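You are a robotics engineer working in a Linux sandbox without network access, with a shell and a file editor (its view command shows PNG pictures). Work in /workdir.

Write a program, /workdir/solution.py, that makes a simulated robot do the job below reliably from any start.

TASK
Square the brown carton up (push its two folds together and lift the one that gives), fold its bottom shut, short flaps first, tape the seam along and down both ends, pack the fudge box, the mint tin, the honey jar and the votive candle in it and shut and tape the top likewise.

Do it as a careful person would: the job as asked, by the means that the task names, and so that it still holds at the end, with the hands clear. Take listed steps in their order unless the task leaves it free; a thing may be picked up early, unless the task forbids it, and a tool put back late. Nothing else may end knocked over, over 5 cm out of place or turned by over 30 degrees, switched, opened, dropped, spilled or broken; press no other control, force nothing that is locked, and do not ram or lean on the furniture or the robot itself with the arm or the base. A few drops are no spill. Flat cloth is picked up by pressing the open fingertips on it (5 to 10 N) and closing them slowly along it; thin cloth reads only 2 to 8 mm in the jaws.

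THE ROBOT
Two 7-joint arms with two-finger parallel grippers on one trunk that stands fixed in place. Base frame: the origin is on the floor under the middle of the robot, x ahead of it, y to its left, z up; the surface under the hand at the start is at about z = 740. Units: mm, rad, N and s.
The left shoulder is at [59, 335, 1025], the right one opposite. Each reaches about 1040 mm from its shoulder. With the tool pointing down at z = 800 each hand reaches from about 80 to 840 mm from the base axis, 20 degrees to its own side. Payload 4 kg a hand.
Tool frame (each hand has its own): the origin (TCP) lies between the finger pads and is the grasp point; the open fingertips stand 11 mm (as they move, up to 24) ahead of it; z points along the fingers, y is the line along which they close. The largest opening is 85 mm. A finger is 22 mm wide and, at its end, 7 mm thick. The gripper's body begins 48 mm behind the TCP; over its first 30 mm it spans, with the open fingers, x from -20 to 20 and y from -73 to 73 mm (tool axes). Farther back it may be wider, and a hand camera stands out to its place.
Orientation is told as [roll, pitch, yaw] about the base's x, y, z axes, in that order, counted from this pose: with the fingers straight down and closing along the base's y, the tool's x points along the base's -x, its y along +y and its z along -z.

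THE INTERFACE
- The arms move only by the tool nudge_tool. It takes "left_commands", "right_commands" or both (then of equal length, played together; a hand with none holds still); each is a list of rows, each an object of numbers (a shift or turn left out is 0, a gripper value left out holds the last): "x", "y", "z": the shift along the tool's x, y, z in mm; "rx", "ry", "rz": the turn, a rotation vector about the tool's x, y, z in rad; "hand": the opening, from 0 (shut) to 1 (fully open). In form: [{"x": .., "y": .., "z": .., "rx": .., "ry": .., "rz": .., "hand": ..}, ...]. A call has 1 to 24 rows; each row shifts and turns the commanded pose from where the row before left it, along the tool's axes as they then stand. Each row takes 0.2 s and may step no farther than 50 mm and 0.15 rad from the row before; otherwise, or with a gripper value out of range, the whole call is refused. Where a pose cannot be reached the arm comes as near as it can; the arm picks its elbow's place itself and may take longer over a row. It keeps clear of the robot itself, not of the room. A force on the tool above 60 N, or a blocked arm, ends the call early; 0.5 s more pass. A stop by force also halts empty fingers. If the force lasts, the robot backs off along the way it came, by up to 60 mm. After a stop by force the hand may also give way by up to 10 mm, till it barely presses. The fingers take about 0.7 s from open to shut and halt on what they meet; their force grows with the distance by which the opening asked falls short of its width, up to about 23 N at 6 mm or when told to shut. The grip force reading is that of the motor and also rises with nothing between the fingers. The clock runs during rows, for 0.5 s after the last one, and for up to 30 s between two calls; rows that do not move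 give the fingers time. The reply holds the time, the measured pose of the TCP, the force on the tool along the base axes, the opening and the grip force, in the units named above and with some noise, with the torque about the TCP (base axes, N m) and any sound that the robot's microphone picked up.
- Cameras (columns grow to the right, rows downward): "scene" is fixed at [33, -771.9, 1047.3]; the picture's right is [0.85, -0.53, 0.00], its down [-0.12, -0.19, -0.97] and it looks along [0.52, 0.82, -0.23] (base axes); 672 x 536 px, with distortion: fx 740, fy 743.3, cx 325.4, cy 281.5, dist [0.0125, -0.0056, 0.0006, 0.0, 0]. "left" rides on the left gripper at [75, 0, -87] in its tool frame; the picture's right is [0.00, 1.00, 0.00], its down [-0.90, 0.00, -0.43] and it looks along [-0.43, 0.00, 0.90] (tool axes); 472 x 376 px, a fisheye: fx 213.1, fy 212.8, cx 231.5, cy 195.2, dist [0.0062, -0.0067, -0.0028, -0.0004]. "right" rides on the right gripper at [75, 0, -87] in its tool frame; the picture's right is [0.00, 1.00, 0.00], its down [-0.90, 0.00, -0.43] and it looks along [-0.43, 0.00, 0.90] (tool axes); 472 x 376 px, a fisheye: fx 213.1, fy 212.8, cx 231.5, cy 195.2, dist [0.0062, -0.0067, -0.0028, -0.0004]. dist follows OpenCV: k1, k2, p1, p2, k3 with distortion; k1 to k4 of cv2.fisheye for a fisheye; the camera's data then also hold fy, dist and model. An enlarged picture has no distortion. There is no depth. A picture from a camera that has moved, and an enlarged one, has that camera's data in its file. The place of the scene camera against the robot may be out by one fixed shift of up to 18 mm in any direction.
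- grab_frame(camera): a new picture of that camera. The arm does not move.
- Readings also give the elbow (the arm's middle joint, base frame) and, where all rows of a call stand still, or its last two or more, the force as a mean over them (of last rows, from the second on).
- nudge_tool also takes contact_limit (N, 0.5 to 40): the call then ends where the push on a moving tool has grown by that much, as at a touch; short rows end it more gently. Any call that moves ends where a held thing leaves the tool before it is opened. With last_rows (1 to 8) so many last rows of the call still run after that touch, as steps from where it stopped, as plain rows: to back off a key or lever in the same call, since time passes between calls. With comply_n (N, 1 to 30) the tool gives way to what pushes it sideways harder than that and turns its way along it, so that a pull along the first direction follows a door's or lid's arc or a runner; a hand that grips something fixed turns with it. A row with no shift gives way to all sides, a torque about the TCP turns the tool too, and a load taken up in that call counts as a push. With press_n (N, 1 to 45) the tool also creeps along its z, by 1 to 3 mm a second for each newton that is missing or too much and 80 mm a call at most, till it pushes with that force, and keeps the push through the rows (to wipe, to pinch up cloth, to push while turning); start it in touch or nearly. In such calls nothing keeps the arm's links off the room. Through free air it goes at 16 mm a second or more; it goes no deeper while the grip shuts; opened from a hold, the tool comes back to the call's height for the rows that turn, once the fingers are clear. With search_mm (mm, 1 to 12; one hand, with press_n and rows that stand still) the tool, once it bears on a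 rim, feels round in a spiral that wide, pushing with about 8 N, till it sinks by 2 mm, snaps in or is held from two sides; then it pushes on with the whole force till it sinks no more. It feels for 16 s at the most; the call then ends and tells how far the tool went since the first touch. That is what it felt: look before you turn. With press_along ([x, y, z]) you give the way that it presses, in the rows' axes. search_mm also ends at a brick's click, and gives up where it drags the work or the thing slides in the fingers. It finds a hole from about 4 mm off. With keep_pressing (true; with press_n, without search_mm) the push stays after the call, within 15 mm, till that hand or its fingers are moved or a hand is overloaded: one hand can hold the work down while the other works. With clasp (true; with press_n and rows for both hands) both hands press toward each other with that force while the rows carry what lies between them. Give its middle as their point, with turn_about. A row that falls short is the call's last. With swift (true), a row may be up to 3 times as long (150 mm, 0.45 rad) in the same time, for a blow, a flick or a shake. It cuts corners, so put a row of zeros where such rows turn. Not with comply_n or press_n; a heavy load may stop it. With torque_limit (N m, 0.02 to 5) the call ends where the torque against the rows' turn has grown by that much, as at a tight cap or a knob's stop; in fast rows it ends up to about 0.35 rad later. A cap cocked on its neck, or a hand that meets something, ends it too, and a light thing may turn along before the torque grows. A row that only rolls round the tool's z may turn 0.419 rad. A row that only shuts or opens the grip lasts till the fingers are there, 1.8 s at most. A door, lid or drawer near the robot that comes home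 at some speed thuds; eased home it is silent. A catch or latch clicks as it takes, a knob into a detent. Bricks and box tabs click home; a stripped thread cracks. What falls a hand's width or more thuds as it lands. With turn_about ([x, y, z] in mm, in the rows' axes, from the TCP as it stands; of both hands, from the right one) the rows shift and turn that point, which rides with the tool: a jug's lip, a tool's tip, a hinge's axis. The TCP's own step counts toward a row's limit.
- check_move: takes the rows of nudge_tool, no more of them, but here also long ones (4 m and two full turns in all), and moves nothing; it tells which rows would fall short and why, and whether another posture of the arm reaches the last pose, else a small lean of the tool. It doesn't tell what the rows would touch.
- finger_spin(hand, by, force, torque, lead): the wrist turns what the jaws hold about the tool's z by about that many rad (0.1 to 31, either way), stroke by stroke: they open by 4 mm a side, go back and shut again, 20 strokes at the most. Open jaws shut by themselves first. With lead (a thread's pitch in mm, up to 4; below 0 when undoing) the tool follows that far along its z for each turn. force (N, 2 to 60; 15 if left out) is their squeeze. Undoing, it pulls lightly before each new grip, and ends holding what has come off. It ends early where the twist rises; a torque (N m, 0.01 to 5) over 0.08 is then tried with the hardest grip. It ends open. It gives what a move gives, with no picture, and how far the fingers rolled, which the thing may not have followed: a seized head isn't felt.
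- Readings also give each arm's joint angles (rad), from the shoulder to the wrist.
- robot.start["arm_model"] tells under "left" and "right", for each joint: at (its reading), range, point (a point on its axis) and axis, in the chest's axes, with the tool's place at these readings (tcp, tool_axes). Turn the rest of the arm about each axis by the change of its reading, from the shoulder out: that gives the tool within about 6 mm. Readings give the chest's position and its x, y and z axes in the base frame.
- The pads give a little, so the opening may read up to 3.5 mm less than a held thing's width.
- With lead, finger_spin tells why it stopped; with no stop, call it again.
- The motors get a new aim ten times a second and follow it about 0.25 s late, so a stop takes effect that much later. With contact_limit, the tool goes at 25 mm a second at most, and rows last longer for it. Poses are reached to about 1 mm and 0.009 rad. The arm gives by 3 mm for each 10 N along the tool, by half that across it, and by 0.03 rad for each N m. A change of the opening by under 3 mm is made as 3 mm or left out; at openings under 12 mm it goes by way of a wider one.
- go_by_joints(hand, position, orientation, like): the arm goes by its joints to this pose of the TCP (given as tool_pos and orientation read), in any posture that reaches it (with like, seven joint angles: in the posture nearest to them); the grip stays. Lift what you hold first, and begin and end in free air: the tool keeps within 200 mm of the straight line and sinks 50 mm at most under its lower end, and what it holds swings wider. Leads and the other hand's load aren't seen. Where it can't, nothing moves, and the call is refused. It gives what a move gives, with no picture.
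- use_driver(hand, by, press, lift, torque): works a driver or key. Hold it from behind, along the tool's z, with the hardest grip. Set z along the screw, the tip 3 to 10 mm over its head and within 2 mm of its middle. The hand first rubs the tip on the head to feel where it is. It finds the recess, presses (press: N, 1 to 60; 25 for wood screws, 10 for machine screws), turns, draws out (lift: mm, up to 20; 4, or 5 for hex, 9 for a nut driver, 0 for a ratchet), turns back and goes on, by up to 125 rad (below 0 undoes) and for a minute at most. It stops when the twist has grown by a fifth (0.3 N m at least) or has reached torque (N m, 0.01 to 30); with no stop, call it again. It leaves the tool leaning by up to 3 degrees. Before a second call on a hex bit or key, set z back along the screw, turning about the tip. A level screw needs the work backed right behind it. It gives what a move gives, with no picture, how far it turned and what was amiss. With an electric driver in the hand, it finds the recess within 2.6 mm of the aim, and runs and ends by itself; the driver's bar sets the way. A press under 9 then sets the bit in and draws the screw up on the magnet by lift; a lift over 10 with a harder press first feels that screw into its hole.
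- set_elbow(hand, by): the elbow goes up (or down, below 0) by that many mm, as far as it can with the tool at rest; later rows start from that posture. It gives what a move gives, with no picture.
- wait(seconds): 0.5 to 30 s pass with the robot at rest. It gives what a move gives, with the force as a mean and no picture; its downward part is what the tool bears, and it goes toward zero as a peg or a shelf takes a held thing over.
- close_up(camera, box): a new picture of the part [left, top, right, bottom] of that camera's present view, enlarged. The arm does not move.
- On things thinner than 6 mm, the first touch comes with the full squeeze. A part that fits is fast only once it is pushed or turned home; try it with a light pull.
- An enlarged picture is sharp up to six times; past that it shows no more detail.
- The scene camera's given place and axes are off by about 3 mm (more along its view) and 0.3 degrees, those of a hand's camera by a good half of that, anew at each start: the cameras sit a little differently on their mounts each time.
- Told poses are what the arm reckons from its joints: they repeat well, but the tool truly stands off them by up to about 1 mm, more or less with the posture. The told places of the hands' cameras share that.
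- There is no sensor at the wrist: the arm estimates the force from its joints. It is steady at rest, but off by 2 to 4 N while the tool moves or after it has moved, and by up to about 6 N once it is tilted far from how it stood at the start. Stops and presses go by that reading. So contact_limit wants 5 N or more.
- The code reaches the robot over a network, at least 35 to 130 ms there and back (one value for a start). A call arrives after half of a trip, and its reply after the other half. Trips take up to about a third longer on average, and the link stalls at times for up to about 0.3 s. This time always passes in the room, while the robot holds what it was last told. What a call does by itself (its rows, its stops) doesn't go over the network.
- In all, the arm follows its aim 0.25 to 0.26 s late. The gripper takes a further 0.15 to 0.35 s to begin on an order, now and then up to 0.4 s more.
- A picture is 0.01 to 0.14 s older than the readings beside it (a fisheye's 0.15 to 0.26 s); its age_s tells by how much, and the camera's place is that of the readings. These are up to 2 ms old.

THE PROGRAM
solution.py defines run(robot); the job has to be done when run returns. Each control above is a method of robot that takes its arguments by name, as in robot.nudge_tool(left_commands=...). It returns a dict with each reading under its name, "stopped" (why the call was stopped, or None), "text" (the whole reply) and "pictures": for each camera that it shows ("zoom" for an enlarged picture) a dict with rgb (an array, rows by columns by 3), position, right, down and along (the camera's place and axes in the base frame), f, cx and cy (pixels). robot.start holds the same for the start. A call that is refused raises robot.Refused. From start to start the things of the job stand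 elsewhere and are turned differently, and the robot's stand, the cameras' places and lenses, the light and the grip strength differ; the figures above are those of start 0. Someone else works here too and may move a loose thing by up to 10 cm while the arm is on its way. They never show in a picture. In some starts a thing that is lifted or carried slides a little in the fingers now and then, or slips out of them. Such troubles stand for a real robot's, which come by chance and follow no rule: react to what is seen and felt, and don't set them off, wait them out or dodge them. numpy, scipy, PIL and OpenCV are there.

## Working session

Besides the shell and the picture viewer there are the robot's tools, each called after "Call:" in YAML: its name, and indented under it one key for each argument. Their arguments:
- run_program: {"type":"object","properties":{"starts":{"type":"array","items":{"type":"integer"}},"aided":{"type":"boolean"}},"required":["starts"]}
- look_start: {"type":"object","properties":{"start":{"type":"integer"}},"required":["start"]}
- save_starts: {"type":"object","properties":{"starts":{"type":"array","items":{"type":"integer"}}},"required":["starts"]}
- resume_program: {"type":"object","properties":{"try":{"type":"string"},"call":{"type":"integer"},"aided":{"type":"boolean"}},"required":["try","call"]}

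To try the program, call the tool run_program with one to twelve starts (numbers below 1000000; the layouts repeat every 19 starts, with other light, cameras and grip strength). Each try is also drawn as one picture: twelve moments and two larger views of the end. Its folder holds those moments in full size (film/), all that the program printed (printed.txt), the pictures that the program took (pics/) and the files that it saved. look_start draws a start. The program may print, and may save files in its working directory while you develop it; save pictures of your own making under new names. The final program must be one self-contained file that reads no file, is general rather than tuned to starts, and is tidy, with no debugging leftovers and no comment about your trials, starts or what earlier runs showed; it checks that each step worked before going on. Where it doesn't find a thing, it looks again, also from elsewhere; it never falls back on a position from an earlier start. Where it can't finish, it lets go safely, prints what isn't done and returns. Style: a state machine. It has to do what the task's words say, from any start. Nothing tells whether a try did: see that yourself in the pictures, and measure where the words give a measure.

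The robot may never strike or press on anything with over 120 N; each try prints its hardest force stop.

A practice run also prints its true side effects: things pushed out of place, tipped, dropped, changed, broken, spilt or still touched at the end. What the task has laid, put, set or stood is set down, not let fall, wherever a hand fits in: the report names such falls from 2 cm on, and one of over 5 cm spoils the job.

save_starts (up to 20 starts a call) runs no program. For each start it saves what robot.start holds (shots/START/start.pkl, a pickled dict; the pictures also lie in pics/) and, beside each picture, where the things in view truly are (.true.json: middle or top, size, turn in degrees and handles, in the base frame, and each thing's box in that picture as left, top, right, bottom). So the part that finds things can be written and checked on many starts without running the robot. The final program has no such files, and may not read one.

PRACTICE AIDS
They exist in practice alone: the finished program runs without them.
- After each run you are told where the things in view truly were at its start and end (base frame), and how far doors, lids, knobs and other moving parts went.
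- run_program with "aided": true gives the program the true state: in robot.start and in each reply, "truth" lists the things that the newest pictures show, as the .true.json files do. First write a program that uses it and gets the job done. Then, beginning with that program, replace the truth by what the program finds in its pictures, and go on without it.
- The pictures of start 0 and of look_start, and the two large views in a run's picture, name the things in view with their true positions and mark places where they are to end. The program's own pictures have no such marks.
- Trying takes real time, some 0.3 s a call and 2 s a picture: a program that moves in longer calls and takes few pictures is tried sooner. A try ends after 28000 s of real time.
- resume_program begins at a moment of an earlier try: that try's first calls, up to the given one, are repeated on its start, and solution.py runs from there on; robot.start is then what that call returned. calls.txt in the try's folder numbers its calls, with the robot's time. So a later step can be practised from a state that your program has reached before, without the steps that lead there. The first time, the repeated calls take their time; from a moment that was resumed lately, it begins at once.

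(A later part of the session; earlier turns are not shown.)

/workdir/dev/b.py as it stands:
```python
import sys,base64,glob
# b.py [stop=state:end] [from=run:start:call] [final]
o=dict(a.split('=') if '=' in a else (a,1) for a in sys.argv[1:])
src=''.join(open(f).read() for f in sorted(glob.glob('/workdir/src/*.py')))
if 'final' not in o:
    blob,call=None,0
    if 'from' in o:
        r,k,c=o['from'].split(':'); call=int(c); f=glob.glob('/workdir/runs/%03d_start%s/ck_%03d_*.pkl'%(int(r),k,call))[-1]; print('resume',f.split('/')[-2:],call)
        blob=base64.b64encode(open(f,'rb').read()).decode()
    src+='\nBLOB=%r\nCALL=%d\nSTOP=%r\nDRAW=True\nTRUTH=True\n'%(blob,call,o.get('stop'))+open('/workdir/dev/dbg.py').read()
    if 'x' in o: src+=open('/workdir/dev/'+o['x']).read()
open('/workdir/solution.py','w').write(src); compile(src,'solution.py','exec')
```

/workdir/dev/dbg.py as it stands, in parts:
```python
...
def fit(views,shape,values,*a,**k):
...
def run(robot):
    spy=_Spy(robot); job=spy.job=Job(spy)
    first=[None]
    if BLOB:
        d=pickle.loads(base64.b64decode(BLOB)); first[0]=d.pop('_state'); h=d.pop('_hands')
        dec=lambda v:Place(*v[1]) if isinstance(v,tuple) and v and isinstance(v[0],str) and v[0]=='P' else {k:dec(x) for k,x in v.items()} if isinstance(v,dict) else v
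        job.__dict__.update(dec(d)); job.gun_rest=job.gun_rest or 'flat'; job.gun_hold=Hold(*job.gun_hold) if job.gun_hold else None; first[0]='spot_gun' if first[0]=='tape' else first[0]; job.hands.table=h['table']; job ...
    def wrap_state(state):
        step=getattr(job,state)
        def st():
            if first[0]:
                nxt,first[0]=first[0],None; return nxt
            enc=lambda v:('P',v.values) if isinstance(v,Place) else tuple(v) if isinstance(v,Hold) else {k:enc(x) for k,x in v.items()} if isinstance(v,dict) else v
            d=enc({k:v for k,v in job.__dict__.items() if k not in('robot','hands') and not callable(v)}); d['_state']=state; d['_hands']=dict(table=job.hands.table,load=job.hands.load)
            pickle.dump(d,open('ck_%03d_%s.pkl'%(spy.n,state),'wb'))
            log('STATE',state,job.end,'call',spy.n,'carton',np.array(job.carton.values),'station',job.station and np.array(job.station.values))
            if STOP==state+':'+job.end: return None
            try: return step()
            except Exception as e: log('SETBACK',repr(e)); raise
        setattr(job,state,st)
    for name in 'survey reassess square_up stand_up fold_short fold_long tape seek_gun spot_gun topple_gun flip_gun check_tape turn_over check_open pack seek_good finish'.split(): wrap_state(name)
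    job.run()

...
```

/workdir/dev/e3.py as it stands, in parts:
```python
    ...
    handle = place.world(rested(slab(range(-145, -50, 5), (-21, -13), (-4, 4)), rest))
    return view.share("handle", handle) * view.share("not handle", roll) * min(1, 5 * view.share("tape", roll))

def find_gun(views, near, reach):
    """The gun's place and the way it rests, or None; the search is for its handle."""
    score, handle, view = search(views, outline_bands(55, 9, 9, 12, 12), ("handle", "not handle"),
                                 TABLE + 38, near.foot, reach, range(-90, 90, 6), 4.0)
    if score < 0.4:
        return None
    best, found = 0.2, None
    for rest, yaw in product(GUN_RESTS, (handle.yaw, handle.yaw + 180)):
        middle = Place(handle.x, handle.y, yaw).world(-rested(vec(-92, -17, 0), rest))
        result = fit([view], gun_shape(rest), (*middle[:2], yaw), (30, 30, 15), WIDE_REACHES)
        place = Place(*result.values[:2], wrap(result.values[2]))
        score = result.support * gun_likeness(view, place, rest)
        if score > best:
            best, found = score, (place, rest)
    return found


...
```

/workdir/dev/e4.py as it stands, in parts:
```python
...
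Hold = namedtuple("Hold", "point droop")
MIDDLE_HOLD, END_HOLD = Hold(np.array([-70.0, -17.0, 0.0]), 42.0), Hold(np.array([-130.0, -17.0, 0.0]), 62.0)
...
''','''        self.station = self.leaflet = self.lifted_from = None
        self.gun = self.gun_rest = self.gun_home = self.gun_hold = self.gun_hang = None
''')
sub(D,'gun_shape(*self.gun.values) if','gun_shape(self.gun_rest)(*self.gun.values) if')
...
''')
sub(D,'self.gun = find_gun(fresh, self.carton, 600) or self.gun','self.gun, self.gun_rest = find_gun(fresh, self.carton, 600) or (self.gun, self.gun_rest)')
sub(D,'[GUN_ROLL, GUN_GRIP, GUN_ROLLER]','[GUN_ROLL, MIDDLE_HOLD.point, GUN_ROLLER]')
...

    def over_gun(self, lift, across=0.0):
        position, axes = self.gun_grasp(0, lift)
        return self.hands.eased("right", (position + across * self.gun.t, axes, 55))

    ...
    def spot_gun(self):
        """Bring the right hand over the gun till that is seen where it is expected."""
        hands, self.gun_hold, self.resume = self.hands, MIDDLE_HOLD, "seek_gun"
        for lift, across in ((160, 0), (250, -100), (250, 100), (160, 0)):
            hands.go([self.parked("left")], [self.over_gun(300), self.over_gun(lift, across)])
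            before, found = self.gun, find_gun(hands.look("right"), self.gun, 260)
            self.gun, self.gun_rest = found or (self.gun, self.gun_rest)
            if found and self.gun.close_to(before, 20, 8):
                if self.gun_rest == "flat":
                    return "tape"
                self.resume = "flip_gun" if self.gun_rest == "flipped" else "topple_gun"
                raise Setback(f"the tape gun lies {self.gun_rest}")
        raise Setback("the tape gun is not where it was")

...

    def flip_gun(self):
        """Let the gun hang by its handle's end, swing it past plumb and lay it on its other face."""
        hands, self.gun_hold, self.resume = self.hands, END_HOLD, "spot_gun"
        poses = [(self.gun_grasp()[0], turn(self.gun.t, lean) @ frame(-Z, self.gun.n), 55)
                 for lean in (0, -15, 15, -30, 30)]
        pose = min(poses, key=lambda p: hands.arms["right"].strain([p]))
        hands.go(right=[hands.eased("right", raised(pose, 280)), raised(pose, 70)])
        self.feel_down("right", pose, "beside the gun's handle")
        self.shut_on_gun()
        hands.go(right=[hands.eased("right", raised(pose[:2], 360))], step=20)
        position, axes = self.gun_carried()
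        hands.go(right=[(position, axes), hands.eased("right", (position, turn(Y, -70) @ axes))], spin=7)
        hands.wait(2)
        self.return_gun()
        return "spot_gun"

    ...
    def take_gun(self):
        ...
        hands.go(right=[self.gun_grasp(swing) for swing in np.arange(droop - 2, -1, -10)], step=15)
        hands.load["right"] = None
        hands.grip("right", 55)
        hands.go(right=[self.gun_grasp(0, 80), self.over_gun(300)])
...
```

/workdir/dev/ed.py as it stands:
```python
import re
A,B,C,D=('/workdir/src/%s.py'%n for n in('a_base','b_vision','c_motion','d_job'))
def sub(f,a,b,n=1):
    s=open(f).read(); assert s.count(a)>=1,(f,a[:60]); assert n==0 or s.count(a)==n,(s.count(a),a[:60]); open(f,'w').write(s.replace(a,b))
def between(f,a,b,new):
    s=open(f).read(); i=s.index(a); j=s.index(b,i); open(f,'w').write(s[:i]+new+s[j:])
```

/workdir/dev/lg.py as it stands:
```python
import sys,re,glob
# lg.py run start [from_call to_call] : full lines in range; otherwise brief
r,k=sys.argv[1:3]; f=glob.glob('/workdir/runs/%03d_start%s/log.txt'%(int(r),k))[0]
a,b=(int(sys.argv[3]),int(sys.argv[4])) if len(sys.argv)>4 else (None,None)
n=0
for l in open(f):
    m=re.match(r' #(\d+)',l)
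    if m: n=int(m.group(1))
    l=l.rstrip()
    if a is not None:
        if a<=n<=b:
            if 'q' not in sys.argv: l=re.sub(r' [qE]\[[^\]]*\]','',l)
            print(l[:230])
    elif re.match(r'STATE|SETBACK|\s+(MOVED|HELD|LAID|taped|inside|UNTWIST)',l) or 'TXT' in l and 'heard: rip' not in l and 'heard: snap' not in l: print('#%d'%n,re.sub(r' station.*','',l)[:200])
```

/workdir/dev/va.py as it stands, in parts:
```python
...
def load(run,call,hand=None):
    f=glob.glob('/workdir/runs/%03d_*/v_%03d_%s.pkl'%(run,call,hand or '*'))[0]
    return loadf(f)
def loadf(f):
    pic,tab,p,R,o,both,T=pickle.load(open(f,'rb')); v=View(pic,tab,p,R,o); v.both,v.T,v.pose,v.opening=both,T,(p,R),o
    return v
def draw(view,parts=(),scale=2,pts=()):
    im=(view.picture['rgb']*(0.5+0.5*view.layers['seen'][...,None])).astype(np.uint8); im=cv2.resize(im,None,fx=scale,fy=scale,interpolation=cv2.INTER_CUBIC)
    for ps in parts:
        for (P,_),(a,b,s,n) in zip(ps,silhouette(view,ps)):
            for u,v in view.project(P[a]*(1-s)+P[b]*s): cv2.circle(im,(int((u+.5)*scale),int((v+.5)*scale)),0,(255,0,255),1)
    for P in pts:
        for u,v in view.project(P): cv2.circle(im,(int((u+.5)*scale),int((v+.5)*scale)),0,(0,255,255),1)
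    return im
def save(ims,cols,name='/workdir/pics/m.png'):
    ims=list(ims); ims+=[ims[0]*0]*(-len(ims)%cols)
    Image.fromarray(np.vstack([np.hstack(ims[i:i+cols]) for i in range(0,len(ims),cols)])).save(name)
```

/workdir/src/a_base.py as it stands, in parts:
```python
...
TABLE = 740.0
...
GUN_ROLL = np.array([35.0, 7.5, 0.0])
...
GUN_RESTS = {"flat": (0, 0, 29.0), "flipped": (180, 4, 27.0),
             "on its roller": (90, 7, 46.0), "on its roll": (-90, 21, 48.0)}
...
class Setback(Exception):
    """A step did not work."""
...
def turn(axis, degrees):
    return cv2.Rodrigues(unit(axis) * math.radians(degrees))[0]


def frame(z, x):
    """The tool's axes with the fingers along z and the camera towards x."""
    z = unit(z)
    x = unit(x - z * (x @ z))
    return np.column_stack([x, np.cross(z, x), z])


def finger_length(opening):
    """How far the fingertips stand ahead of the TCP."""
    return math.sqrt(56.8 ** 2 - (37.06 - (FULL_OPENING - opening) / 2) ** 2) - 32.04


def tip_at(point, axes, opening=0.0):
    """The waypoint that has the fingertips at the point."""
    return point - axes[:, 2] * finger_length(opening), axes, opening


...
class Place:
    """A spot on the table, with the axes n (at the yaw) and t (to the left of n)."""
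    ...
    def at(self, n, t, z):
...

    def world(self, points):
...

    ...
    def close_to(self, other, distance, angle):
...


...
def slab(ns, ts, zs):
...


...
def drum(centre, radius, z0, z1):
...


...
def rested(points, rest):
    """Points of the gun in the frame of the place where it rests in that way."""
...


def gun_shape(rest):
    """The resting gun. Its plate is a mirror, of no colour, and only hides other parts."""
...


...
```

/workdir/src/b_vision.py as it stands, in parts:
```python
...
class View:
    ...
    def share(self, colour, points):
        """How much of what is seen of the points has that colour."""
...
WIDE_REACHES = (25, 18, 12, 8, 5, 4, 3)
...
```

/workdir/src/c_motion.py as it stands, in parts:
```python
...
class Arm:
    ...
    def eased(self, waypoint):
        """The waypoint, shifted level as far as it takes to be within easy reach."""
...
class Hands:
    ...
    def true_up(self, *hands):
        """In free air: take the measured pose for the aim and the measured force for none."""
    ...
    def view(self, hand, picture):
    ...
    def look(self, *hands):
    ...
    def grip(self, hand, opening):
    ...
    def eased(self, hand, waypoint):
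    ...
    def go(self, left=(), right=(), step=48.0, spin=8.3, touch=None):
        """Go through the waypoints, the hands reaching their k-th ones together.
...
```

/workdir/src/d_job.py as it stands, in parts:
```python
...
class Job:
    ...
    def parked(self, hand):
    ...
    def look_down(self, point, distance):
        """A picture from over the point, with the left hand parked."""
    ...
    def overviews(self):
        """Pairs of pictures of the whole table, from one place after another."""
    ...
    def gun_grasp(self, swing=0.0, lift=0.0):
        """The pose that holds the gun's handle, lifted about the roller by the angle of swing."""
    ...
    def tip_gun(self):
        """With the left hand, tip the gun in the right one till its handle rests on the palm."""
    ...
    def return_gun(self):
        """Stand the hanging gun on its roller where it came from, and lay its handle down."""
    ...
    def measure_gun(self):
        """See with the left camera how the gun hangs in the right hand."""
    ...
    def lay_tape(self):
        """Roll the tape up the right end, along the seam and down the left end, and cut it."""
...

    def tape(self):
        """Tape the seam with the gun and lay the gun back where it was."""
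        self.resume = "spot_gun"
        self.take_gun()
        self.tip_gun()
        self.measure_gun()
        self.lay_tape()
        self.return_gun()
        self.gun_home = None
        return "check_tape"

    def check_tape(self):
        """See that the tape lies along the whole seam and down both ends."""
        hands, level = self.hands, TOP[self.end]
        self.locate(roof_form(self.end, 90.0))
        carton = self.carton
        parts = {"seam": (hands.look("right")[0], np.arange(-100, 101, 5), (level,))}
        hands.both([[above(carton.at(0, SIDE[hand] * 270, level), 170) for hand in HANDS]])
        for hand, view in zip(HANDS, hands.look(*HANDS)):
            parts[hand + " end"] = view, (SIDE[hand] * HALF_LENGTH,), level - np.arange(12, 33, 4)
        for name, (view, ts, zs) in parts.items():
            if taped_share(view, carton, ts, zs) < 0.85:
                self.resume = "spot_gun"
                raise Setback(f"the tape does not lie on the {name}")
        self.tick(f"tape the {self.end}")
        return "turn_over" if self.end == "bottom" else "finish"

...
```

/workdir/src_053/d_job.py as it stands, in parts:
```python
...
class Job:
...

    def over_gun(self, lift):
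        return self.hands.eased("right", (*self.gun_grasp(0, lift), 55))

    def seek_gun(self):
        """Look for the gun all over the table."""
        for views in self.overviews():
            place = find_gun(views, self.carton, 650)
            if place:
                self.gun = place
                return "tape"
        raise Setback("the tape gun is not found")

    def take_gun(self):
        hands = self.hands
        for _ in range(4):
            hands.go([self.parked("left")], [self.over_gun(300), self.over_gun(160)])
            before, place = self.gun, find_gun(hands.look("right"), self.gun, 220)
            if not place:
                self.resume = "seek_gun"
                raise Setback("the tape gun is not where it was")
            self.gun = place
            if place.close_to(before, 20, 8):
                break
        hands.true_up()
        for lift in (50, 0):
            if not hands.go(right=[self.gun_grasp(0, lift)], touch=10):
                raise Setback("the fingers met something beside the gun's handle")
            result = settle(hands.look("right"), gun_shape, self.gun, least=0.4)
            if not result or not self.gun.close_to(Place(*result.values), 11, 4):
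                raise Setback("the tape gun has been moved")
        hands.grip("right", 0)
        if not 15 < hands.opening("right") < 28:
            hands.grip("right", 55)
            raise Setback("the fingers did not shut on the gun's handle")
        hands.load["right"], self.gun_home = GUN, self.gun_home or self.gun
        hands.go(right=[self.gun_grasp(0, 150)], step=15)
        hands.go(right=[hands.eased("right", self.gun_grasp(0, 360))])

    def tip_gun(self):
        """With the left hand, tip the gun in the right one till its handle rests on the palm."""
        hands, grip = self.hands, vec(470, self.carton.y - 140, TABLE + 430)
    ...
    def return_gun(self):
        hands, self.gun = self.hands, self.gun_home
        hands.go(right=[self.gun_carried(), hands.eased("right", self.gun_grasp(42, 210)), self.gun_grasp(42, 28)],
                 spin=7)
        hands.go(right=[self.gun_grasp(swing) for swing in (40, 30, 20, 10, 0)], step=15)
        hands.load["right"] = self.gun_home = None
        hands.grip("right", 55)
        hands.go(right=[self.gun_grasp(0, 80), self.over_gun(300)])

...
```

View /workdir/runs/055_start35/film.png

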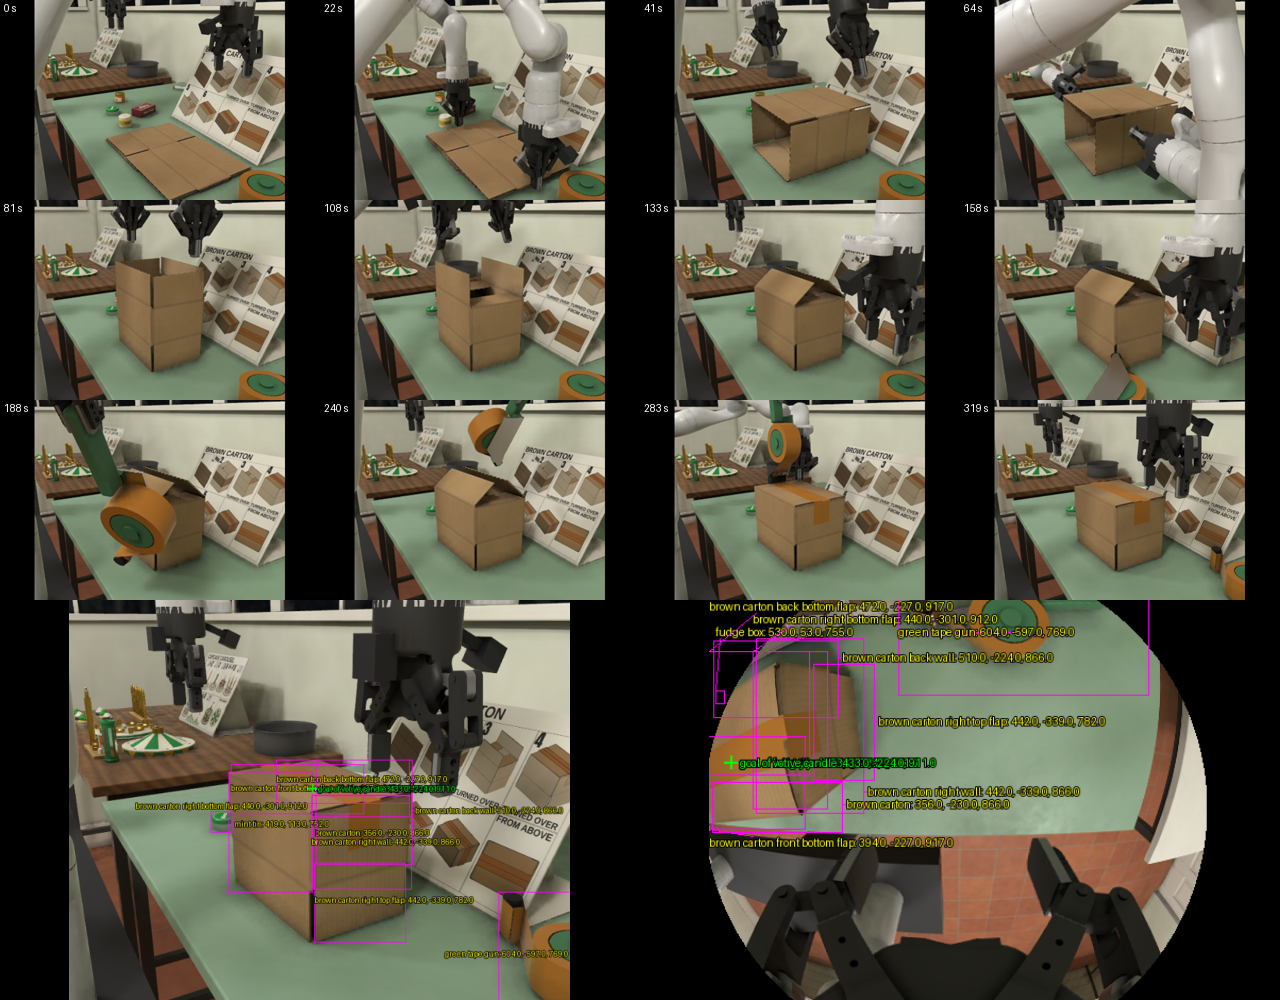

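```bash
cd /workdir; python3 dev/lg.py 55 35 134 165 | grep -v '   fit\|heard: rip' | cut -c1-150; grep -n "gripper_force" -o runs/055_start35/calls.txt | head -2; sed -n 150,160p runs/055_start35/calls.txt | cut -c1-200
```

```text
 #134 t253 measure_gun:1377  L F[-1 -1 0] e[-0 0 -0] g85 R F[1 3 -7] e[-0 1 -0] g22 C(432 -226 866) y4 t90 bb=49 fb=51 lb=91 rb=92 rw=87
 #136 pic left C(432 -226 866) y4 t90 bb=49 fb=51 lb=91 rb=92 rw=87
 #137 t259 lay_tape:1419  L F[1 1 0] e[0 -1 0] g75 R F[0 -0 2] e[-0 -1 0] g22 C(432 -226 866) y4 t90 bb=49 fb=51 lb=91 rb=92 rw=87
    HELD green tape gun [-66.4  18.9  70.2] tilt 90
 #138 t263 lay_tape:1422  L F[-2 2 12] e[1 -0 11] g25 C(432 -226 866) y4 t90 bb=90 fb=90 lb=91 rb=92 rw=87
 #139 t264 lay_tape:1426  R F[-0 -2 -1] e[1 0 -0] g22 C(432 -226 866) y4 t90 bb=90 fb=90 lb=91 rb=92 rw=87
 #140 t266 lay_tape:1427  R F[0 -10 -1] e[-1 -7 0] g22 C(432 -226 866) y4 t90 bb=90 fb=90 lb=91 rb=92 rw=87
 #141 t267 lay_tape:1429  R F[1 -9 -1] e[-1 -4 -0] g23 C(432 -226 866) y4 t90 bb=90 fb=90 lb=91 rb=92 rw=87
 #142 t271 lay_tape:1433  R F[1 -2 8] e[-1 1 2] g22 C(432 -226 866) y4 t90 bb=90 fb=90 lb=91 rb=92 rw=87
 #143 t273 lay_tape:1436  R F[1 -2 6] e[-1 0 3] g22 C(432 -226 866) y4 t90 bb=90 fb=90 lb=91 rb=92 rw=87
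 #144 t276 lay_tape:1437  L F[-1 -2 -1] e[0 1 1] g0 C(432 -226 866) y4 t90 bb=90 fb=90 lb=91 rb=92 rw=87
 #145 t277 lay_tape:1438  L F[-2 1 14] e[1 1 11] g0 C(432 -226 866) y4 t90 bb=90 fb=90 lb=91 rb=92 rw=87
 #146 t283 lay_tape:1439  R F[1 -1 9] e[-1 0 4] g22 C(432 -226 866) y4 t90 bb=90 fb=90 lb=91 rb=92 rw=87
 #147 t286 lay_tape:1440  R F[1 -0 9] e[-2 1 4] g22 C(432 -226 866) y4 t90 bb=90 fb=90 lb=91 rb=92 rw=87
    TXT right hand out of reach, approached as far as the arm can: row 1
 #148 t290 lay_tape:1441  R F[-0 0 -2] e[-1 0 -0] g22 C(432 -226 866) y4 t90 bb=90 fb=90 lb=91 rb=92 rw=87
    HELD green tape gun [-70.1  14.9  70.5] tilt 90
 #149 t292 lay_tape:1444  R F[2 7 -4] e[-2 4 1] g23 C(433 -228 866) y5 t90 bb=90 fb=90 lb=91 rb=92 rw=87
 #150 t293 lay_tape:1447  R F[2 7 -3] e[-2 4 1] g23 C(433 -228 866) y5 t90 bb=90 fb=90 lb=91 rb=92 rw=87
 #151 t296 lay_tape:1448  R F[-1 0 -4] e[-1 -0 0] g22 C(433 -228 866) y5 t90 bb=90 fb=90 lb=91 rb=92 rw=87
 #152 t297 lay_tape:1449  R F[0 -0 -2] e[-1 1 -1] g22 C(433 -228 866) y5 t90 bb=90 fb=90 lb=91 rb=92 rw=87
 #153 t300 lay_tape:1450  R F[-0 -0 -1] e[-1 -0 0] g22 C(433 -228 866) y5 t90 bb=90 fb=90 lb=91 rb=92 rw=87
    TXT heard: snap
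 #154 t301 lay_tape:1451  L F[-1 -0 -2] e[0 -0 1] g0 C(433 -228 866) y5 t90 bb=90 fb=90 lb=91 rb=92 rw=87
 #155 t303 return_gun:1354  R F[-1 -3 4] e[-1 6 4] g0 C(433 -228 866) y5 t90 bb=90 fb=90 lb=91 rb=92 rw=87
    TXT heard: thud
    TXT stopped in row 7 (right hand): the held thing left the tool; the commanded pose is now the measured one
SETBACK Setback('the tape gun slipped out of the right hand')
 #158 t307 rise:916  L F[-1 -1 -2] e[-0 -0 0] g0 C(433 -228 866) y5 t90 bb=90 fb=90 lb=91 rb=92 rw=87
 #159 t308 rise:916  R F[-1 -3 4] e[-0 0 0] g0 C(433 -228 866) y5 t90 bb=90 fb=90 lb=91 rb=92 rw=87
STATE check_tape bottom call 159 carton [ 434.6 -224.7    4.3] station [ 430. -230.    0.]
 #160 t312 look_down:944  L F[1 0 -2] e[-0 -1 0] g85 R F[-4 -3 4] e[-1 -0 1] g85 C(433 -228 866) y5 t90 bb=90 fb=90 lb=91 rb=92 rw=87
 #162 pic right C(433 -228 866) y5 t90 bb=90 fb=90 lb=91 rb=92 rw=87
 #164 pic right C(433 -228 866) y5 t90 bb=90 fb=90 lb=91 rb=92 rw=87
    LAID green tape gun None [ 604. -597.  769.] yaw 110.0 tilt 0
 #165 t318 check_tape:1473  L F[-1 1 -0] e[0 0 -1] g85 R F[2 2 1] e[1 0 -1] g85 C(433 -228 866) y5 t90 bb=90 fb=90 lb=91 rb=92 rw=87
150 293.0 s nudge_tool
151 295.6 s nudge_tool
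152 296.8 s nudge_tool
153 299.6 s nudge_tool
154 300.7 s nudge_tool
155 303.1 s nudge_tool
156 304.1 s wait
157 305.2 s wait
158 306.8 s nudge_tool
159 307.7 s nudge_tool
160 312.4 s nudge_tool
```

```bash
cd /workdir/dev; cat > e5.py <<'EOF'
from ed import *
between(D,'    def tape(self):','    def check_tape','''    def tape(self):
        """Take the gun, tape the seam unless that is done, and lay the gun back where it was."""
        self.resume = "spot_gun"
        self.take_gun()
        if f"tape the {self.end}" not in self.done:
            self.tip_gun()
            self.measure_gun()
            self.lay_tape()
        self.return_gun()
        return "check_tape"

''')
sub(D,'''        hands.load["right"] = None
        hands.grip("right", 55)''','''        hands.load["right"] = self.gun_home = None
        hands.grip("right", 55)''')
sub(D,'''        return "turn_over" if self.end == "bottom" else "finish"''','''        if self.gun_home:
            return "spot_gun"
        return "turn_over" if self.end == "bottom" else "finish"''')
EOF
python3 e5.py; cat tl.py; python3 tl.py 55; cd ..; python3 dev/b.py from=53:25:71 stop=turn_over:bottom
```

```text
from va import *
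import re
# tape tails: rectified pictures of both end walls at each check_tape
ims=[]
for d in sorted(sum((glob.glob('/workdir/runs/%03d_start%s'%(int(sys.argv[1]),k)) for k in (sys.argv[2].split(',') if len(sys.argv)>2 else '*')),[])):
    L=open(d+'/log.txt').read().split('\n'); end=None
    for i,l in enumerate(L):
        if l.startswith('STATE'): end=l.split()[2]
        m=re.match(r'\s+fit roof_shape \[([^\]]*)\]',l)
        if m: c=Place(*np.array(m.group(1).split(),float)[:3])
        if l.startswith('   taped') and ' pic ' in L[i-1]:
            n=int(re.match(r' #(\d+)',L[i-1]).group(1)); row=[]
            for h in HANDS:
                v=loadf(d+'/v_%03d_%s.pkl'%(n,h))
                g=c.world(slab(np.arange(-60,60,1.),(SIDE[h]*HALF_LENGTH,),TOP[end]-np.arange(-10,100,1.))).reshape(120,110,3).transpose(1,0,2)
                im=v.sample('rgb',g).clip(0,255).astype(np.uint8).copy()
                for z in(0,25,50,75): im[10+z,:8]=(255,0,255)
                row.append(im)
            im=np.hstack(row); cv2.putText(im,d.split('start')[1]+end[0],(95,105),0,.5,(255,255,255)); ims.append(np.pad(im,((2,2),(2,6),(0,0))))
save(ims,5)
resume ['053_start25', 'ck_071_tape.pkl'] 71
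```

View /workdir/pics/m.png

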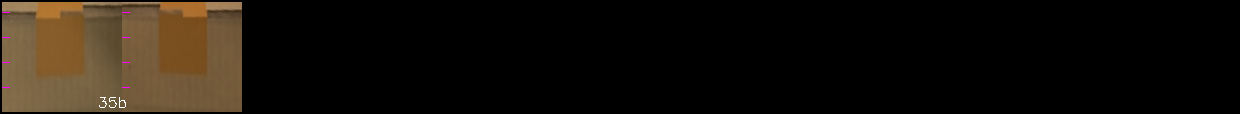

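Call:
resume_program:
  try: "053_start25"
  call: 71
  aided: true

```text
start 25: the program ran to its end; ended at 234 s after 61 calls; force stops 0; side effects: none; picture: runs/056_start25/film.png
truly, at the start (base frame, mm): brown carton middle [435.0, -125.0, 742.0], turned -90.0 degrees; fudge box middle [465.0, 105.0, 755.0], turned -111.0 degrees; brown carton inside top [390.0, -125.0, 818.0], turned -90.0 degrees; mint tin middle [608.0, -8.0, 752.0], turned -43.0 degrees; honey jar middle [637.0, 164.0, 761.0], turned -59.0 degrees; votive candle middle [367.0, 227.0, 759.0], turned -26.0 degrees; brown carton back top flap middle [524.0, -275.0, 751.0], turned to 0.0 degrees (shut 90.0, open 0.0); brown carton back wall middle [435.0, -275.0, 751.0], turned to 178.0 degrees (shut 90.0, open 0.0); brown carton front top flap middle [524.0, -125.0, 742.0], turned to 0.0 degrees (shut 90.0, open 0.0); brown carton left top flap middle [520.0, -90.0, 748.0], turned to 0.0 degrees (shut 90.0, open 0.0); brown carton back bottom flap middle [346.0, -275.0, 751.0], turned to 0.0 degrees (shut 90.0, open 0.0); leaflet middle [779.0, -200.0, 873.0], turned -90.0 degrees; brown carton left wall middle [435.0, -90.0, 748.0], turned to 2.0 degrees (shut 90.0, open 0.0); brown carton front bottom flap middle [346.0, -125.0, 742.0], turned to 0.0 degrees (shut 90.0, open 0.0); brown carton left bottom flap middle [350.0, -90.0, 748.0], turned to 0.0 degrees (shut 90.0, open 0.0); green tape gun middle [439.0, -541.0, 769.0], turned 10.0 degrees
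truly, at the end (base frame, mm): brown carton middle [365.0, -200.0, 866.0], turned -86.0 degrees; fudge box middle [465.0, 105.0, 755.0], turned -111.0 degrees; mint tin middle [608.0, -8.0, 752.0], turned -43.0 degrees; honey jar middle [637.0, 164.0, 761.0], turned -59.0 degrees; votive candle middle [367.0, 227.0, 759.0], turned -26.0 degrees; green tape gun middle [459.0, -607.0, 786.0], turned 13.0 degrees; brown carton left wall middle [435.0, -87.0, 866.0], turned to 87.4 degrees (shut 90.0, open 0.0); brown carton left bottom flap middle [436.0, -125.0, 913.0], turned to 90.8 degrees (shut 90.0, open 0.0); brown carton front bottom flap middle [395.0, -198.0, 941.0], turned to 51.4 degrees (shut 90.0, open 0.0); brown carton left top flap middle [435.0, -87.0, 782.0], turned to 0.0 degrees (shut 90.0, open 0.0); brown carton back bottom flap middle [490.0, -198.0, 942.0], turned to 50.2 degrees (shut 90.0, open 0.0); brown carton back wall middle [519.0, -196.0, 866.0], turned to 92.6 degrees (shut 90.0, open 0.0)
truly, parts that move: brown carton back top flap turns from 90 (shut) to 0 (open) degrees: 0 at the start, 0 to 0.6 on the way, 0.5 at the end; brown carton back wall turns from 90 (shut) to 0 (open) degrees: 178 at the start, 45 to 178 on the way, 92.6 at the end; brown carton front top flap turns from 90 (shut) to 0 (open) degrees: 0 at the start, 0 to 1.9 on the way, 0.3 at the end; brown carton left top flap turns from 90 (shut) to 0 (open) degrees: 0 at the start, 0 to 0 on the way, 0 at the end; brown carton back bottom flap turns from 90 (shut) to 0 (open) degrees: 0 at the start, 0 to 88.5 on the way, 50.2 at the end; brown carton left wall turns from 90 (shut) to 0 (open) degrees: 2 at the start, 2 to 135 on the way, 87.4 at the end; brown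 carton front bottom flap turns from 90 (shut) to 0 (open) degrees: 0 at the start, 0 to 90.3 on the way, 51.4 at the end; brown carton left bottom flap turns from 90 (shut) to 0 (open) degrees: 0 at the start, 0 to 150.7 on the way, 90.8 at the end
spot_gun (bottom): the tape gun lies on its roll
spot_gun (bottom): the tape gun lies on its roll
spot_gun (bottom): the tape gun lies on its roller
spot_gun (bottom): the tape gun lies on its roller
spot_gun (bottom): the tape gun lies on its roller
Not done: tape the bottom, turn the carton over, pack the fudge box, pack the mint tin, pack the honey jar, pack the votive candle, fold the top shut, tape the top
```

```bash
cd /workdir; python3 dev/lg.py 56 25 71 100 | cut -c1-110
```

```text
 #72 t142 spot_gun:1272  L F[1 -0 1] e[-0 -0 0] g85 R F[-1 -1 1] e[-1 1 -0] g56  y4 t90 bb=50 fb=51 lb=90
 #74 pic right C(442 -198 866) y4 t90 bb=50 fb=51 lb=90 rb=91 rw=87
   fit gun_shape [ 444.5 -592.6   10. ] s0.48 d [0.7 0.9 0.5]
   fit gun_shape [ 277.  -656.3  189.4] s0.32 d [0.7 0.8 0.5]
   fit gun_shape [ 448.6 -637.7    5. ] s0.32 d [0.8 0.6 0.3]
   fit gun_shape [ 264.  -626.1  190.1] s0.49 d [1.1 1.  0.6]
   fit gun_shape [ 443.  -611.    10.8] s0.87 d [0.6 0.4 0.3]
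   fit gun_shape [ 278.3 -639.1  188.6] s0.45 d [0.8 0.8 0.5]
   fit gun_shape [ 444.3 -616.6    7.5] s0.58 d [0.6 0.5 0.3]
   fit gun_shape [ 275.7 -631.6  185.5] s0.45 d [0.9 1.1 0.6]
 #75 t147 spot_gun:1272  L F[1 -1 0] e[-0 -0 -0] g85 R F[-2 -1 1] e[0 1 0] g56 C(442 -198 866) y4 t90 bb=50 fb
 #77 pic right C(442 -198 866) y4 t90 bb=50 fb=51 lb=90 rw=87
   fit gun_shape [ 434.2 -578.9   21.8] s0.32 d [0.7 0.8 0.5]
   fit gun_shape [ 280.1 -666.7  193.5] s0.32 d [0.7 0.7 0.5]
   fit gun_shape [ 451.5 -626.3   11.8] s0.52 d [0.6 0.8 0.4]
   fit gun_shape [ 265.1 -633.4  193.5] s0.45 d [1.  0.8 0.5]
   fit gun_shape [ 442.6 -611.4   10.8] s0.80 d [0.5 0.3 0.2]
   fit gun_shape [ 279.5 -649.   195.1] s0.43 d [0.7 0.8 0.5]
   fit gun_shape [ 444.4 -610.3   12. ] s0.64 d [0.7 0.5 0.3]
   fit gun_shape [ 279.7 -657.5  198.2] s0.44 d [1.2 0.9 0.5]
SETBACK Setback('the tape gun lies on its roll')
 #79 t151 rise:916  L F[1 -1 0] e[0 0 0] g85 C(442 -198 866) y4 t90 bb=50 fb=51 lb=90 rw=87
 #80 t153 rise:916  R F[-0 -1 2] e[-0 0 -1] g56  y4 t90 bb=50 fb=51 lb=90
STATE topple_gun bottom call 80 carton [ 442.3 -197.7    3.7] station [ 440. -200.    0.]
 #81 t155 topple_gun:1289  R F[-2 -0 1] e[-0 -0 -1] g0 C(442 -198 866) y4 t90 bb=50 fb=51 lb=90 rb=91 rw=87
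 #82 t158 feel_down:1313  R F[1 0 1] e[0 0 1] g0 C(442 -198 866) y4 t90 bb=50 fb=51 lb=90 rb=91 rw=87
    MOVED green tape gun [ 443. -611.  786.] [ 449. -665.  786.] yaw -8.0 tilt 90
 #83 t160 topple_gun:1291  R F[2 0 0] e[-0 1 -0] g0 C(442 -198 866) y4 t90 bb=50 fb=51 lb=90 rb=91 rw=87
 #84 t162 topple_gun:1292  R F[1 -0 1] e[-0 -0 0] g0 C(442 -198 866) y4 t90 bb=50 fb=51 lb=90 rb=91 rw=87
STATE spot_gun bottom call 84 carton [ 442.3 -197.7    3.7] station [ 440. -200.    0.]
 #85 t164 spot_gun:1272  L F[-1 1 -1] e[0 0 0] g85 R F[1 -1 1] e[0 1 0] g56 C(442 -198 866) y4 t90 bb=50 fb=51
 #87 pic right C(442 -198 866) y4 t90 bb=50 fb=51 lb=90 rb=91 rw=87
   fit gun_shape [ 455.2 -649.6   -8.8] s0.54 d [0.5 0.7 0.4]
   fit gun_shape [ 276.8 -656.   170.8] s0.33 d [0.5 1.  0.6]
   fit gun_shape [ 471.6 -687.4   -8.5] s0.34 d [1.4 0.5 0.4]
   fit gun_shape [ 274.4 -618.9  168.7] s0.27 d [1.3 1.5 0.9]
   fit gun_shape [ 449.4 -665.4   -8.7] s0.85 d [0.7 0.3 0.2]
   fit gun_shape [ 281.7 -639.5  171.2] s0.40 d [0.8 0.6 0.4]
   fit gun_shape [ 449.8 -664.8   -8.5] s0.87 d [0.9 0.4 0.2]
   fit gun_shape [ 281.4 -638.2  170.6] s0.50 d [0.8 0.6 0.4]
 #88 t168 spot_gun:1272  L F[0 0 -0] e[0 0 0] g85 R F[2 0 1] e[0 1 0] g56  y4 t90 bb=50 fb=51 lb=90
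 #90 pic right  y4 t90 bb=50 fb=51 lb=90
   fit gun_shape [ 451.  -632.1    1.6] s0.32 d [0.6 0.7 0.4]
   fit gun_shape [ 276.2 -661.5  173.2] s0.31 d [0.6 0.7 0.4]
   fit gun_shape [ 451.4 -681.6   -7.7] s0.52 d [0.7 0.8 0.5]
   fit gun_shape [ 271.8 -625.3  173.6] s0.42 d [1.  0.8 0.5]
   fit gun_shape [ 447.6 -664.7   -8.7] s0.75 d [0.5 0.3 0.2]
   fit gun_shape [ 280.  -644.6  175. ] s0.39 d [0.8 0.8 0.5]
   fit gun_shape [ 449.8 -664.7   -7.8] s0.62 d [0.7 0.5 0.3]
   fit gun_shape [ 277.4 -652.6  178. ] s0.44 d [0.9 0.9 0.5]
SETBACK Setback('the tape gun lies on its roll')
 #92 t172 rise:916  L F[0 0 -0] e[0 0 0] g85  y4 t90 bb=50 fb=51 lb=90
 #93 t174 rise:916  R F[1 -1 1] e[-0 -0 -0] g56  y4 t90 bb=50 fb=51 lb=90
STATE topple_gun bottom call 93 carton [ 442.3 -197.7    3.7] station [ 440. -200.    0.]
 #94 t176 topple_gun:1289  R F[0 -1 1] e[0 -1 0] g0 C(442 -198 866) y4 t90 bb=50 fb=51 lb=90 rb=91 rw=87
 #95 t179 feel_down:1313  R F[-0 0 -1] e[-0 0 -1] g0 C(442 -198 866) y4 t90 bb=50 fb=51 lb=90 rb=91 rw=87
    MOVED green tape gun [ 449. -665.  786.] [ 435. -717.  786.] yaw -28.0 tilt 90
 #96 t181 topple_gun:1291  R F[1 0 -1] e[0 0 0] g0 C(442 -198 866) y4 t90 bb=50 fb=51 lb=90 rb=91 rw=87
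 #97 t183 topple_gun:1292  R F[1 0 -2] e[-1 0 1] g0 C(442 -198 866) y4 t90 bb=50 fb=51 lb=90 rb=91 rw=87
STATE spot_gun bottom call 97 carton [ 442.3 -197.7    3.7] station [ 440. -200.    0.]
 #98 t184 spot_gun:1272  L F[0 0 1] e[0 0 0] g85 R F[0 1 0] e[-1 -0 0] g56 C(442 -198 866) y4 t90 bb=50 fb=51 
 #100 pic right C(442 -198 866) y4 t90 bb=50 fb=51 lb=90 rb=91 rw=87
   fit gun_shape [ 445.9 -704.9  -28.6] s0.54 d [0.6 0.8 0.5]
   fit gun_shape [ 276.2 -649.7  150.5] s0.33 d [0.5 0.9 0.6]
   fit gun_shape [ 448.9 -745.8  -27.8] s0.33 d [1.2 0.8 0.4]
   fit gun_shape [ 285.8 -616.   149.4] s0.30 d [1.4 1.2 0.8]
   fit gun_shape [ 435.4 -717.9  -28.4] s0.88 d [0.7 0.5 0.2]
   fit gun_shape [ 287.  -638.   151.8] s0.41 d [0.9 0.7 0.4]
   fit gun_shape [ 436.  -717.5  -28.1] s0.93 d [0.8 0.6 0.2]
   fit gun_shape [ 286.8 -636.8  151.4] s0.50 d [1.  0.8 0.4]
```

```bash
cd /workdir/dev; cat > g5.py <<'EOF'
from va import *
d='/workdir/runs/056_start25/'
fs=sorted(glob.glob(d+'v_*right.pkl')); V=[loadf(f) for f in fs]; ims=[]
def like(view,place,rest):
    roll = np.vstack([drum(GUN_ROLL, 45, -24, 24), drum(GUN_ROLL, 54, -12, 12)])
    roll = place.world(rested(roll[(roll[:, 1] > 24) | (roll[:, 2] > 0)], rest))
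    roll = roll[roll[:, 2] > roll[:, 2].max() - 22]
    handle = place.world(rested(slab(range(-145, -50, 5), (-21, -13), (-4, 4)), rest))
    return np.array([view.share("handle", handle) , view.share("not handle", roll) , view.share("tape", roll)])
for i in range(0,len(V)-1,2):
    g=V[i].T['green tape gun']; 
    for rest in ('on its roller','on its roll'):
        r=fit(V[i:i+2],gun_shape(rest),(*g['centre'][:2],g['yaw']),(30,30,15),WIDE_REACHES); p=Place(*r.values)
        print(fs[i][-15:],rest,r.values,'%.2f'%r.support,like(V[i],p,rest),like(V[i+1],p,rest))
        if i<1 or i==4: ims+=[draw(v,[gun_shape(rest)(*r.values)],1) for v in V[i:i+2]]
save(ims,4)
EOF
python3 g5.py
```

```text
v_074_right.pkl on its roller [ 442.84 -611.2    10.76] 0.83 [0.98 0.9  0.22] [1.   0.79 0.67]
v_074_right.pkl on its roll [ 444.98 -618.47    7.77] 0.52 [0.99 1.   0.63] [1.   0.9  0.86]
v_087_right.pkl on its roller [ 447.74 -664.87   -8.71] 0.81 [1.   0.55 0.2 ] [1.   0.8  0.66]
v_087_right.pkl on its roll [ 449.37 -664.69   -8.31] 0.70 [1.   1.   0.29] [1.   1.   0.96]
v_100_right.pkl on its roller [ 434.52 -717.16  -28.4 ] 0.82 [1.   0.55 0.3 ] [1.   0.85 0.72]
v_100_right.pkl on its roll [ 435.86 -717.68  -28.01] 0.74 [1.   1.   0.52] [1. 1. 1.]
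v_113_right.pkl on its roller [ 456.51 -664.2    -7.68] 0.79 [1.   0.3  0.09] [1.   0.84 0.72]
v_113_right.pkl on its roll [ 458.41 -663.23   -6.83] 0.69 [1.   0.02 0.  ] [1.   1.   0.94]
v_126_right.pkl on its roller [ 458.8  -607.52   13.1 ] 0.81 [1.   0.29 0.12] [1.   0.88 0.68]
v_126_right.pkl on its roll [ 460.58 -605.96   13.82] 0.67 [1.   0.02 0.  ] [1.   1.   0.92]
```

View /workdir/pics/m.png

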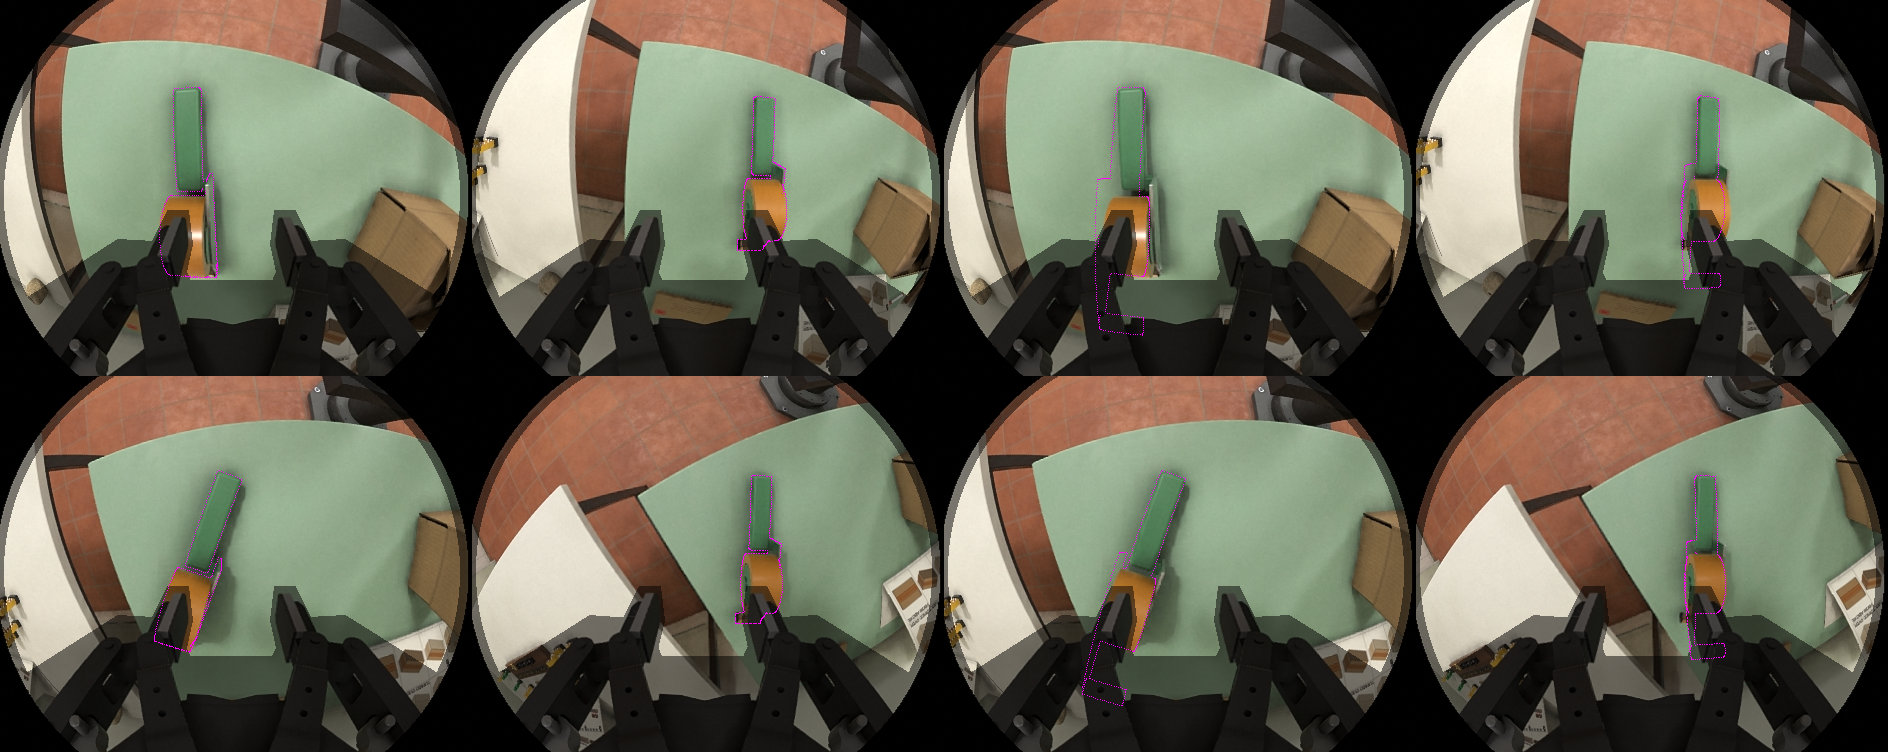

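```bash
cd /workdir/dev; cat > e6.py <<'EOF'
from ed import *
sub(B,'view.share("handle", handle) * view.share("not handle", roll) * min(1, 5 * view.share("tape", roll))','view.share("handle", handle) * (1 - view.share("handle", roll)) * min(1, 5 * view.share("tape", roll))')
between(D,'    def over_gun','    def flip_gun','''    def over_gun(self, lift):
        return self.hands.eased("right", (*self.gun_grasp(0, lift), 55))

    def spot_gun(self):
        """Bring the right hand over the gun till that is seen lying flat where it is expected."""
        hands, self.gun_hold, self.resume = self.hands, MIDDLE_HOLD, "seek_gun"
        for _ in range(4):
            hands.go([self.parked("left")], [self.over_gun(300), self.over_gun(160)])
            place, rest = find_gun(hands.look("right"), self.gun, 220)
            if rest != "flat":
                break
            before, self.gun = self.gun, place
            if place.close_to(before, 20, 8):
                return "tape"
        raise Setback("the tape gun does not lie where it did")

    def seek_gun(self):
        """Look for the gun all over the table, and from nearer at how it rests."""
        for views in self.overviews():
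            rough, _ = find_gun(views, self.carton, 650)
            for shift in (110 * Y, -110 * Y, -90 * X) if rough else ():
                place, rest = find_gun(self.look_down(rough.at(0, 0, TABLE) + shift, 380), rough, 150)
                if place:
                    self.gun, self.gun_rest = place, rest
                    return {"flat": "spot_gun", "flipped": "flip_gun"}.get(rest, "topple_gun")
        raise Setback("the tape gun is not found")

    def topple_gun(self):
        """With a finger on its roll, draw the gun that stands on its edge over onto its plate."""
        hands, gun, self.resume = self.hands, self.gun, "spot_gun"
        side = np.sign(GUN_RESTS[self.gun_rest][0])
        n, _, hub = rested(GUN_ROLL, self.gun_rest)

        def finger(angle, top):
            reach = turn(gun.n, -side * angle) @ (Z * (top - TABLE) - side * 18 * gun.t)
            return tip_at(gun.at(n, side * 27, TABLE) + reach, frame(-Z, gun.n))
        hands.go(right=[hands.eased("right", finger(0, hub + 220)), finger(0, hub + 75)])
        hands.true_up()
        if hands.go(right=[finger(0, hub + 40)], touch=6):
            raise Setback("the finger did not meet the tape roll")
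        top = hands.aim["right"][0][2] - finger_length(0) - 2
        hands.go(right=[finger(angle, top) for angle in range(0, 46, 9)], step=8)
        hands.go(right=[hands.eased("right", finger(15, hub + 220))])
        self.gun = Place(*gun.at(0, side * 75, 0)[:2], gun.yaw)
        return "spot_gun"

''')
sub(D,'hands, self.gun_hold, self.resume = self.hands, MIDDLE_HOLD, "seek_gun"','''hands, self.resume = self.hands, "seek_gun"
        self.gun_rest, self.gun_hold = "flat", MIDDLE_HOLD''')
sub(B,'''    if score < 0.4:
        return None
    best, found = 0.2, None
''','''    best, found = 0.2, (None, None)
    if score < 0.4:
        return found
''')
sub(B,"The gun's place and the way it rests, or None; the search is for its handle.","The gun's place and the way it rests, both None if its handle is not found.")
sub(D,'self.gun, self.gun_rest = find_gun(fresh, self.carton, 600) or (self.gun, self.gun_rest)','self.gun = find_gun(fresh, self.carton, 600)[0] or self.gun')
sub(D,'''        self.gun = self.gun_rest = self.gun_home = self.gun_hold = self.gun_hang = None
''','''        self.gun = self.gun_home = self.gun_hang = None
        self.gun_rest, self.gun_hold = "flat", MIDDLE_HOLD
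''')
f='/workdir/dev/dbg.py'
sub(f," job.gun_rest=job.gun_rest or 'flat'; job.gun_hold=Hold(*job.gun_hold) if job.gun_hold else None;"," job.gun_hold=Hold(*job.gun_hold);")
EOF
python3 e6.py; cd ..; python3 dev/b.py from=53:25:71 stop=tape:bottom
```

```text
resume ['053_start25', 'ck_071_tape.pkl'] 71
```

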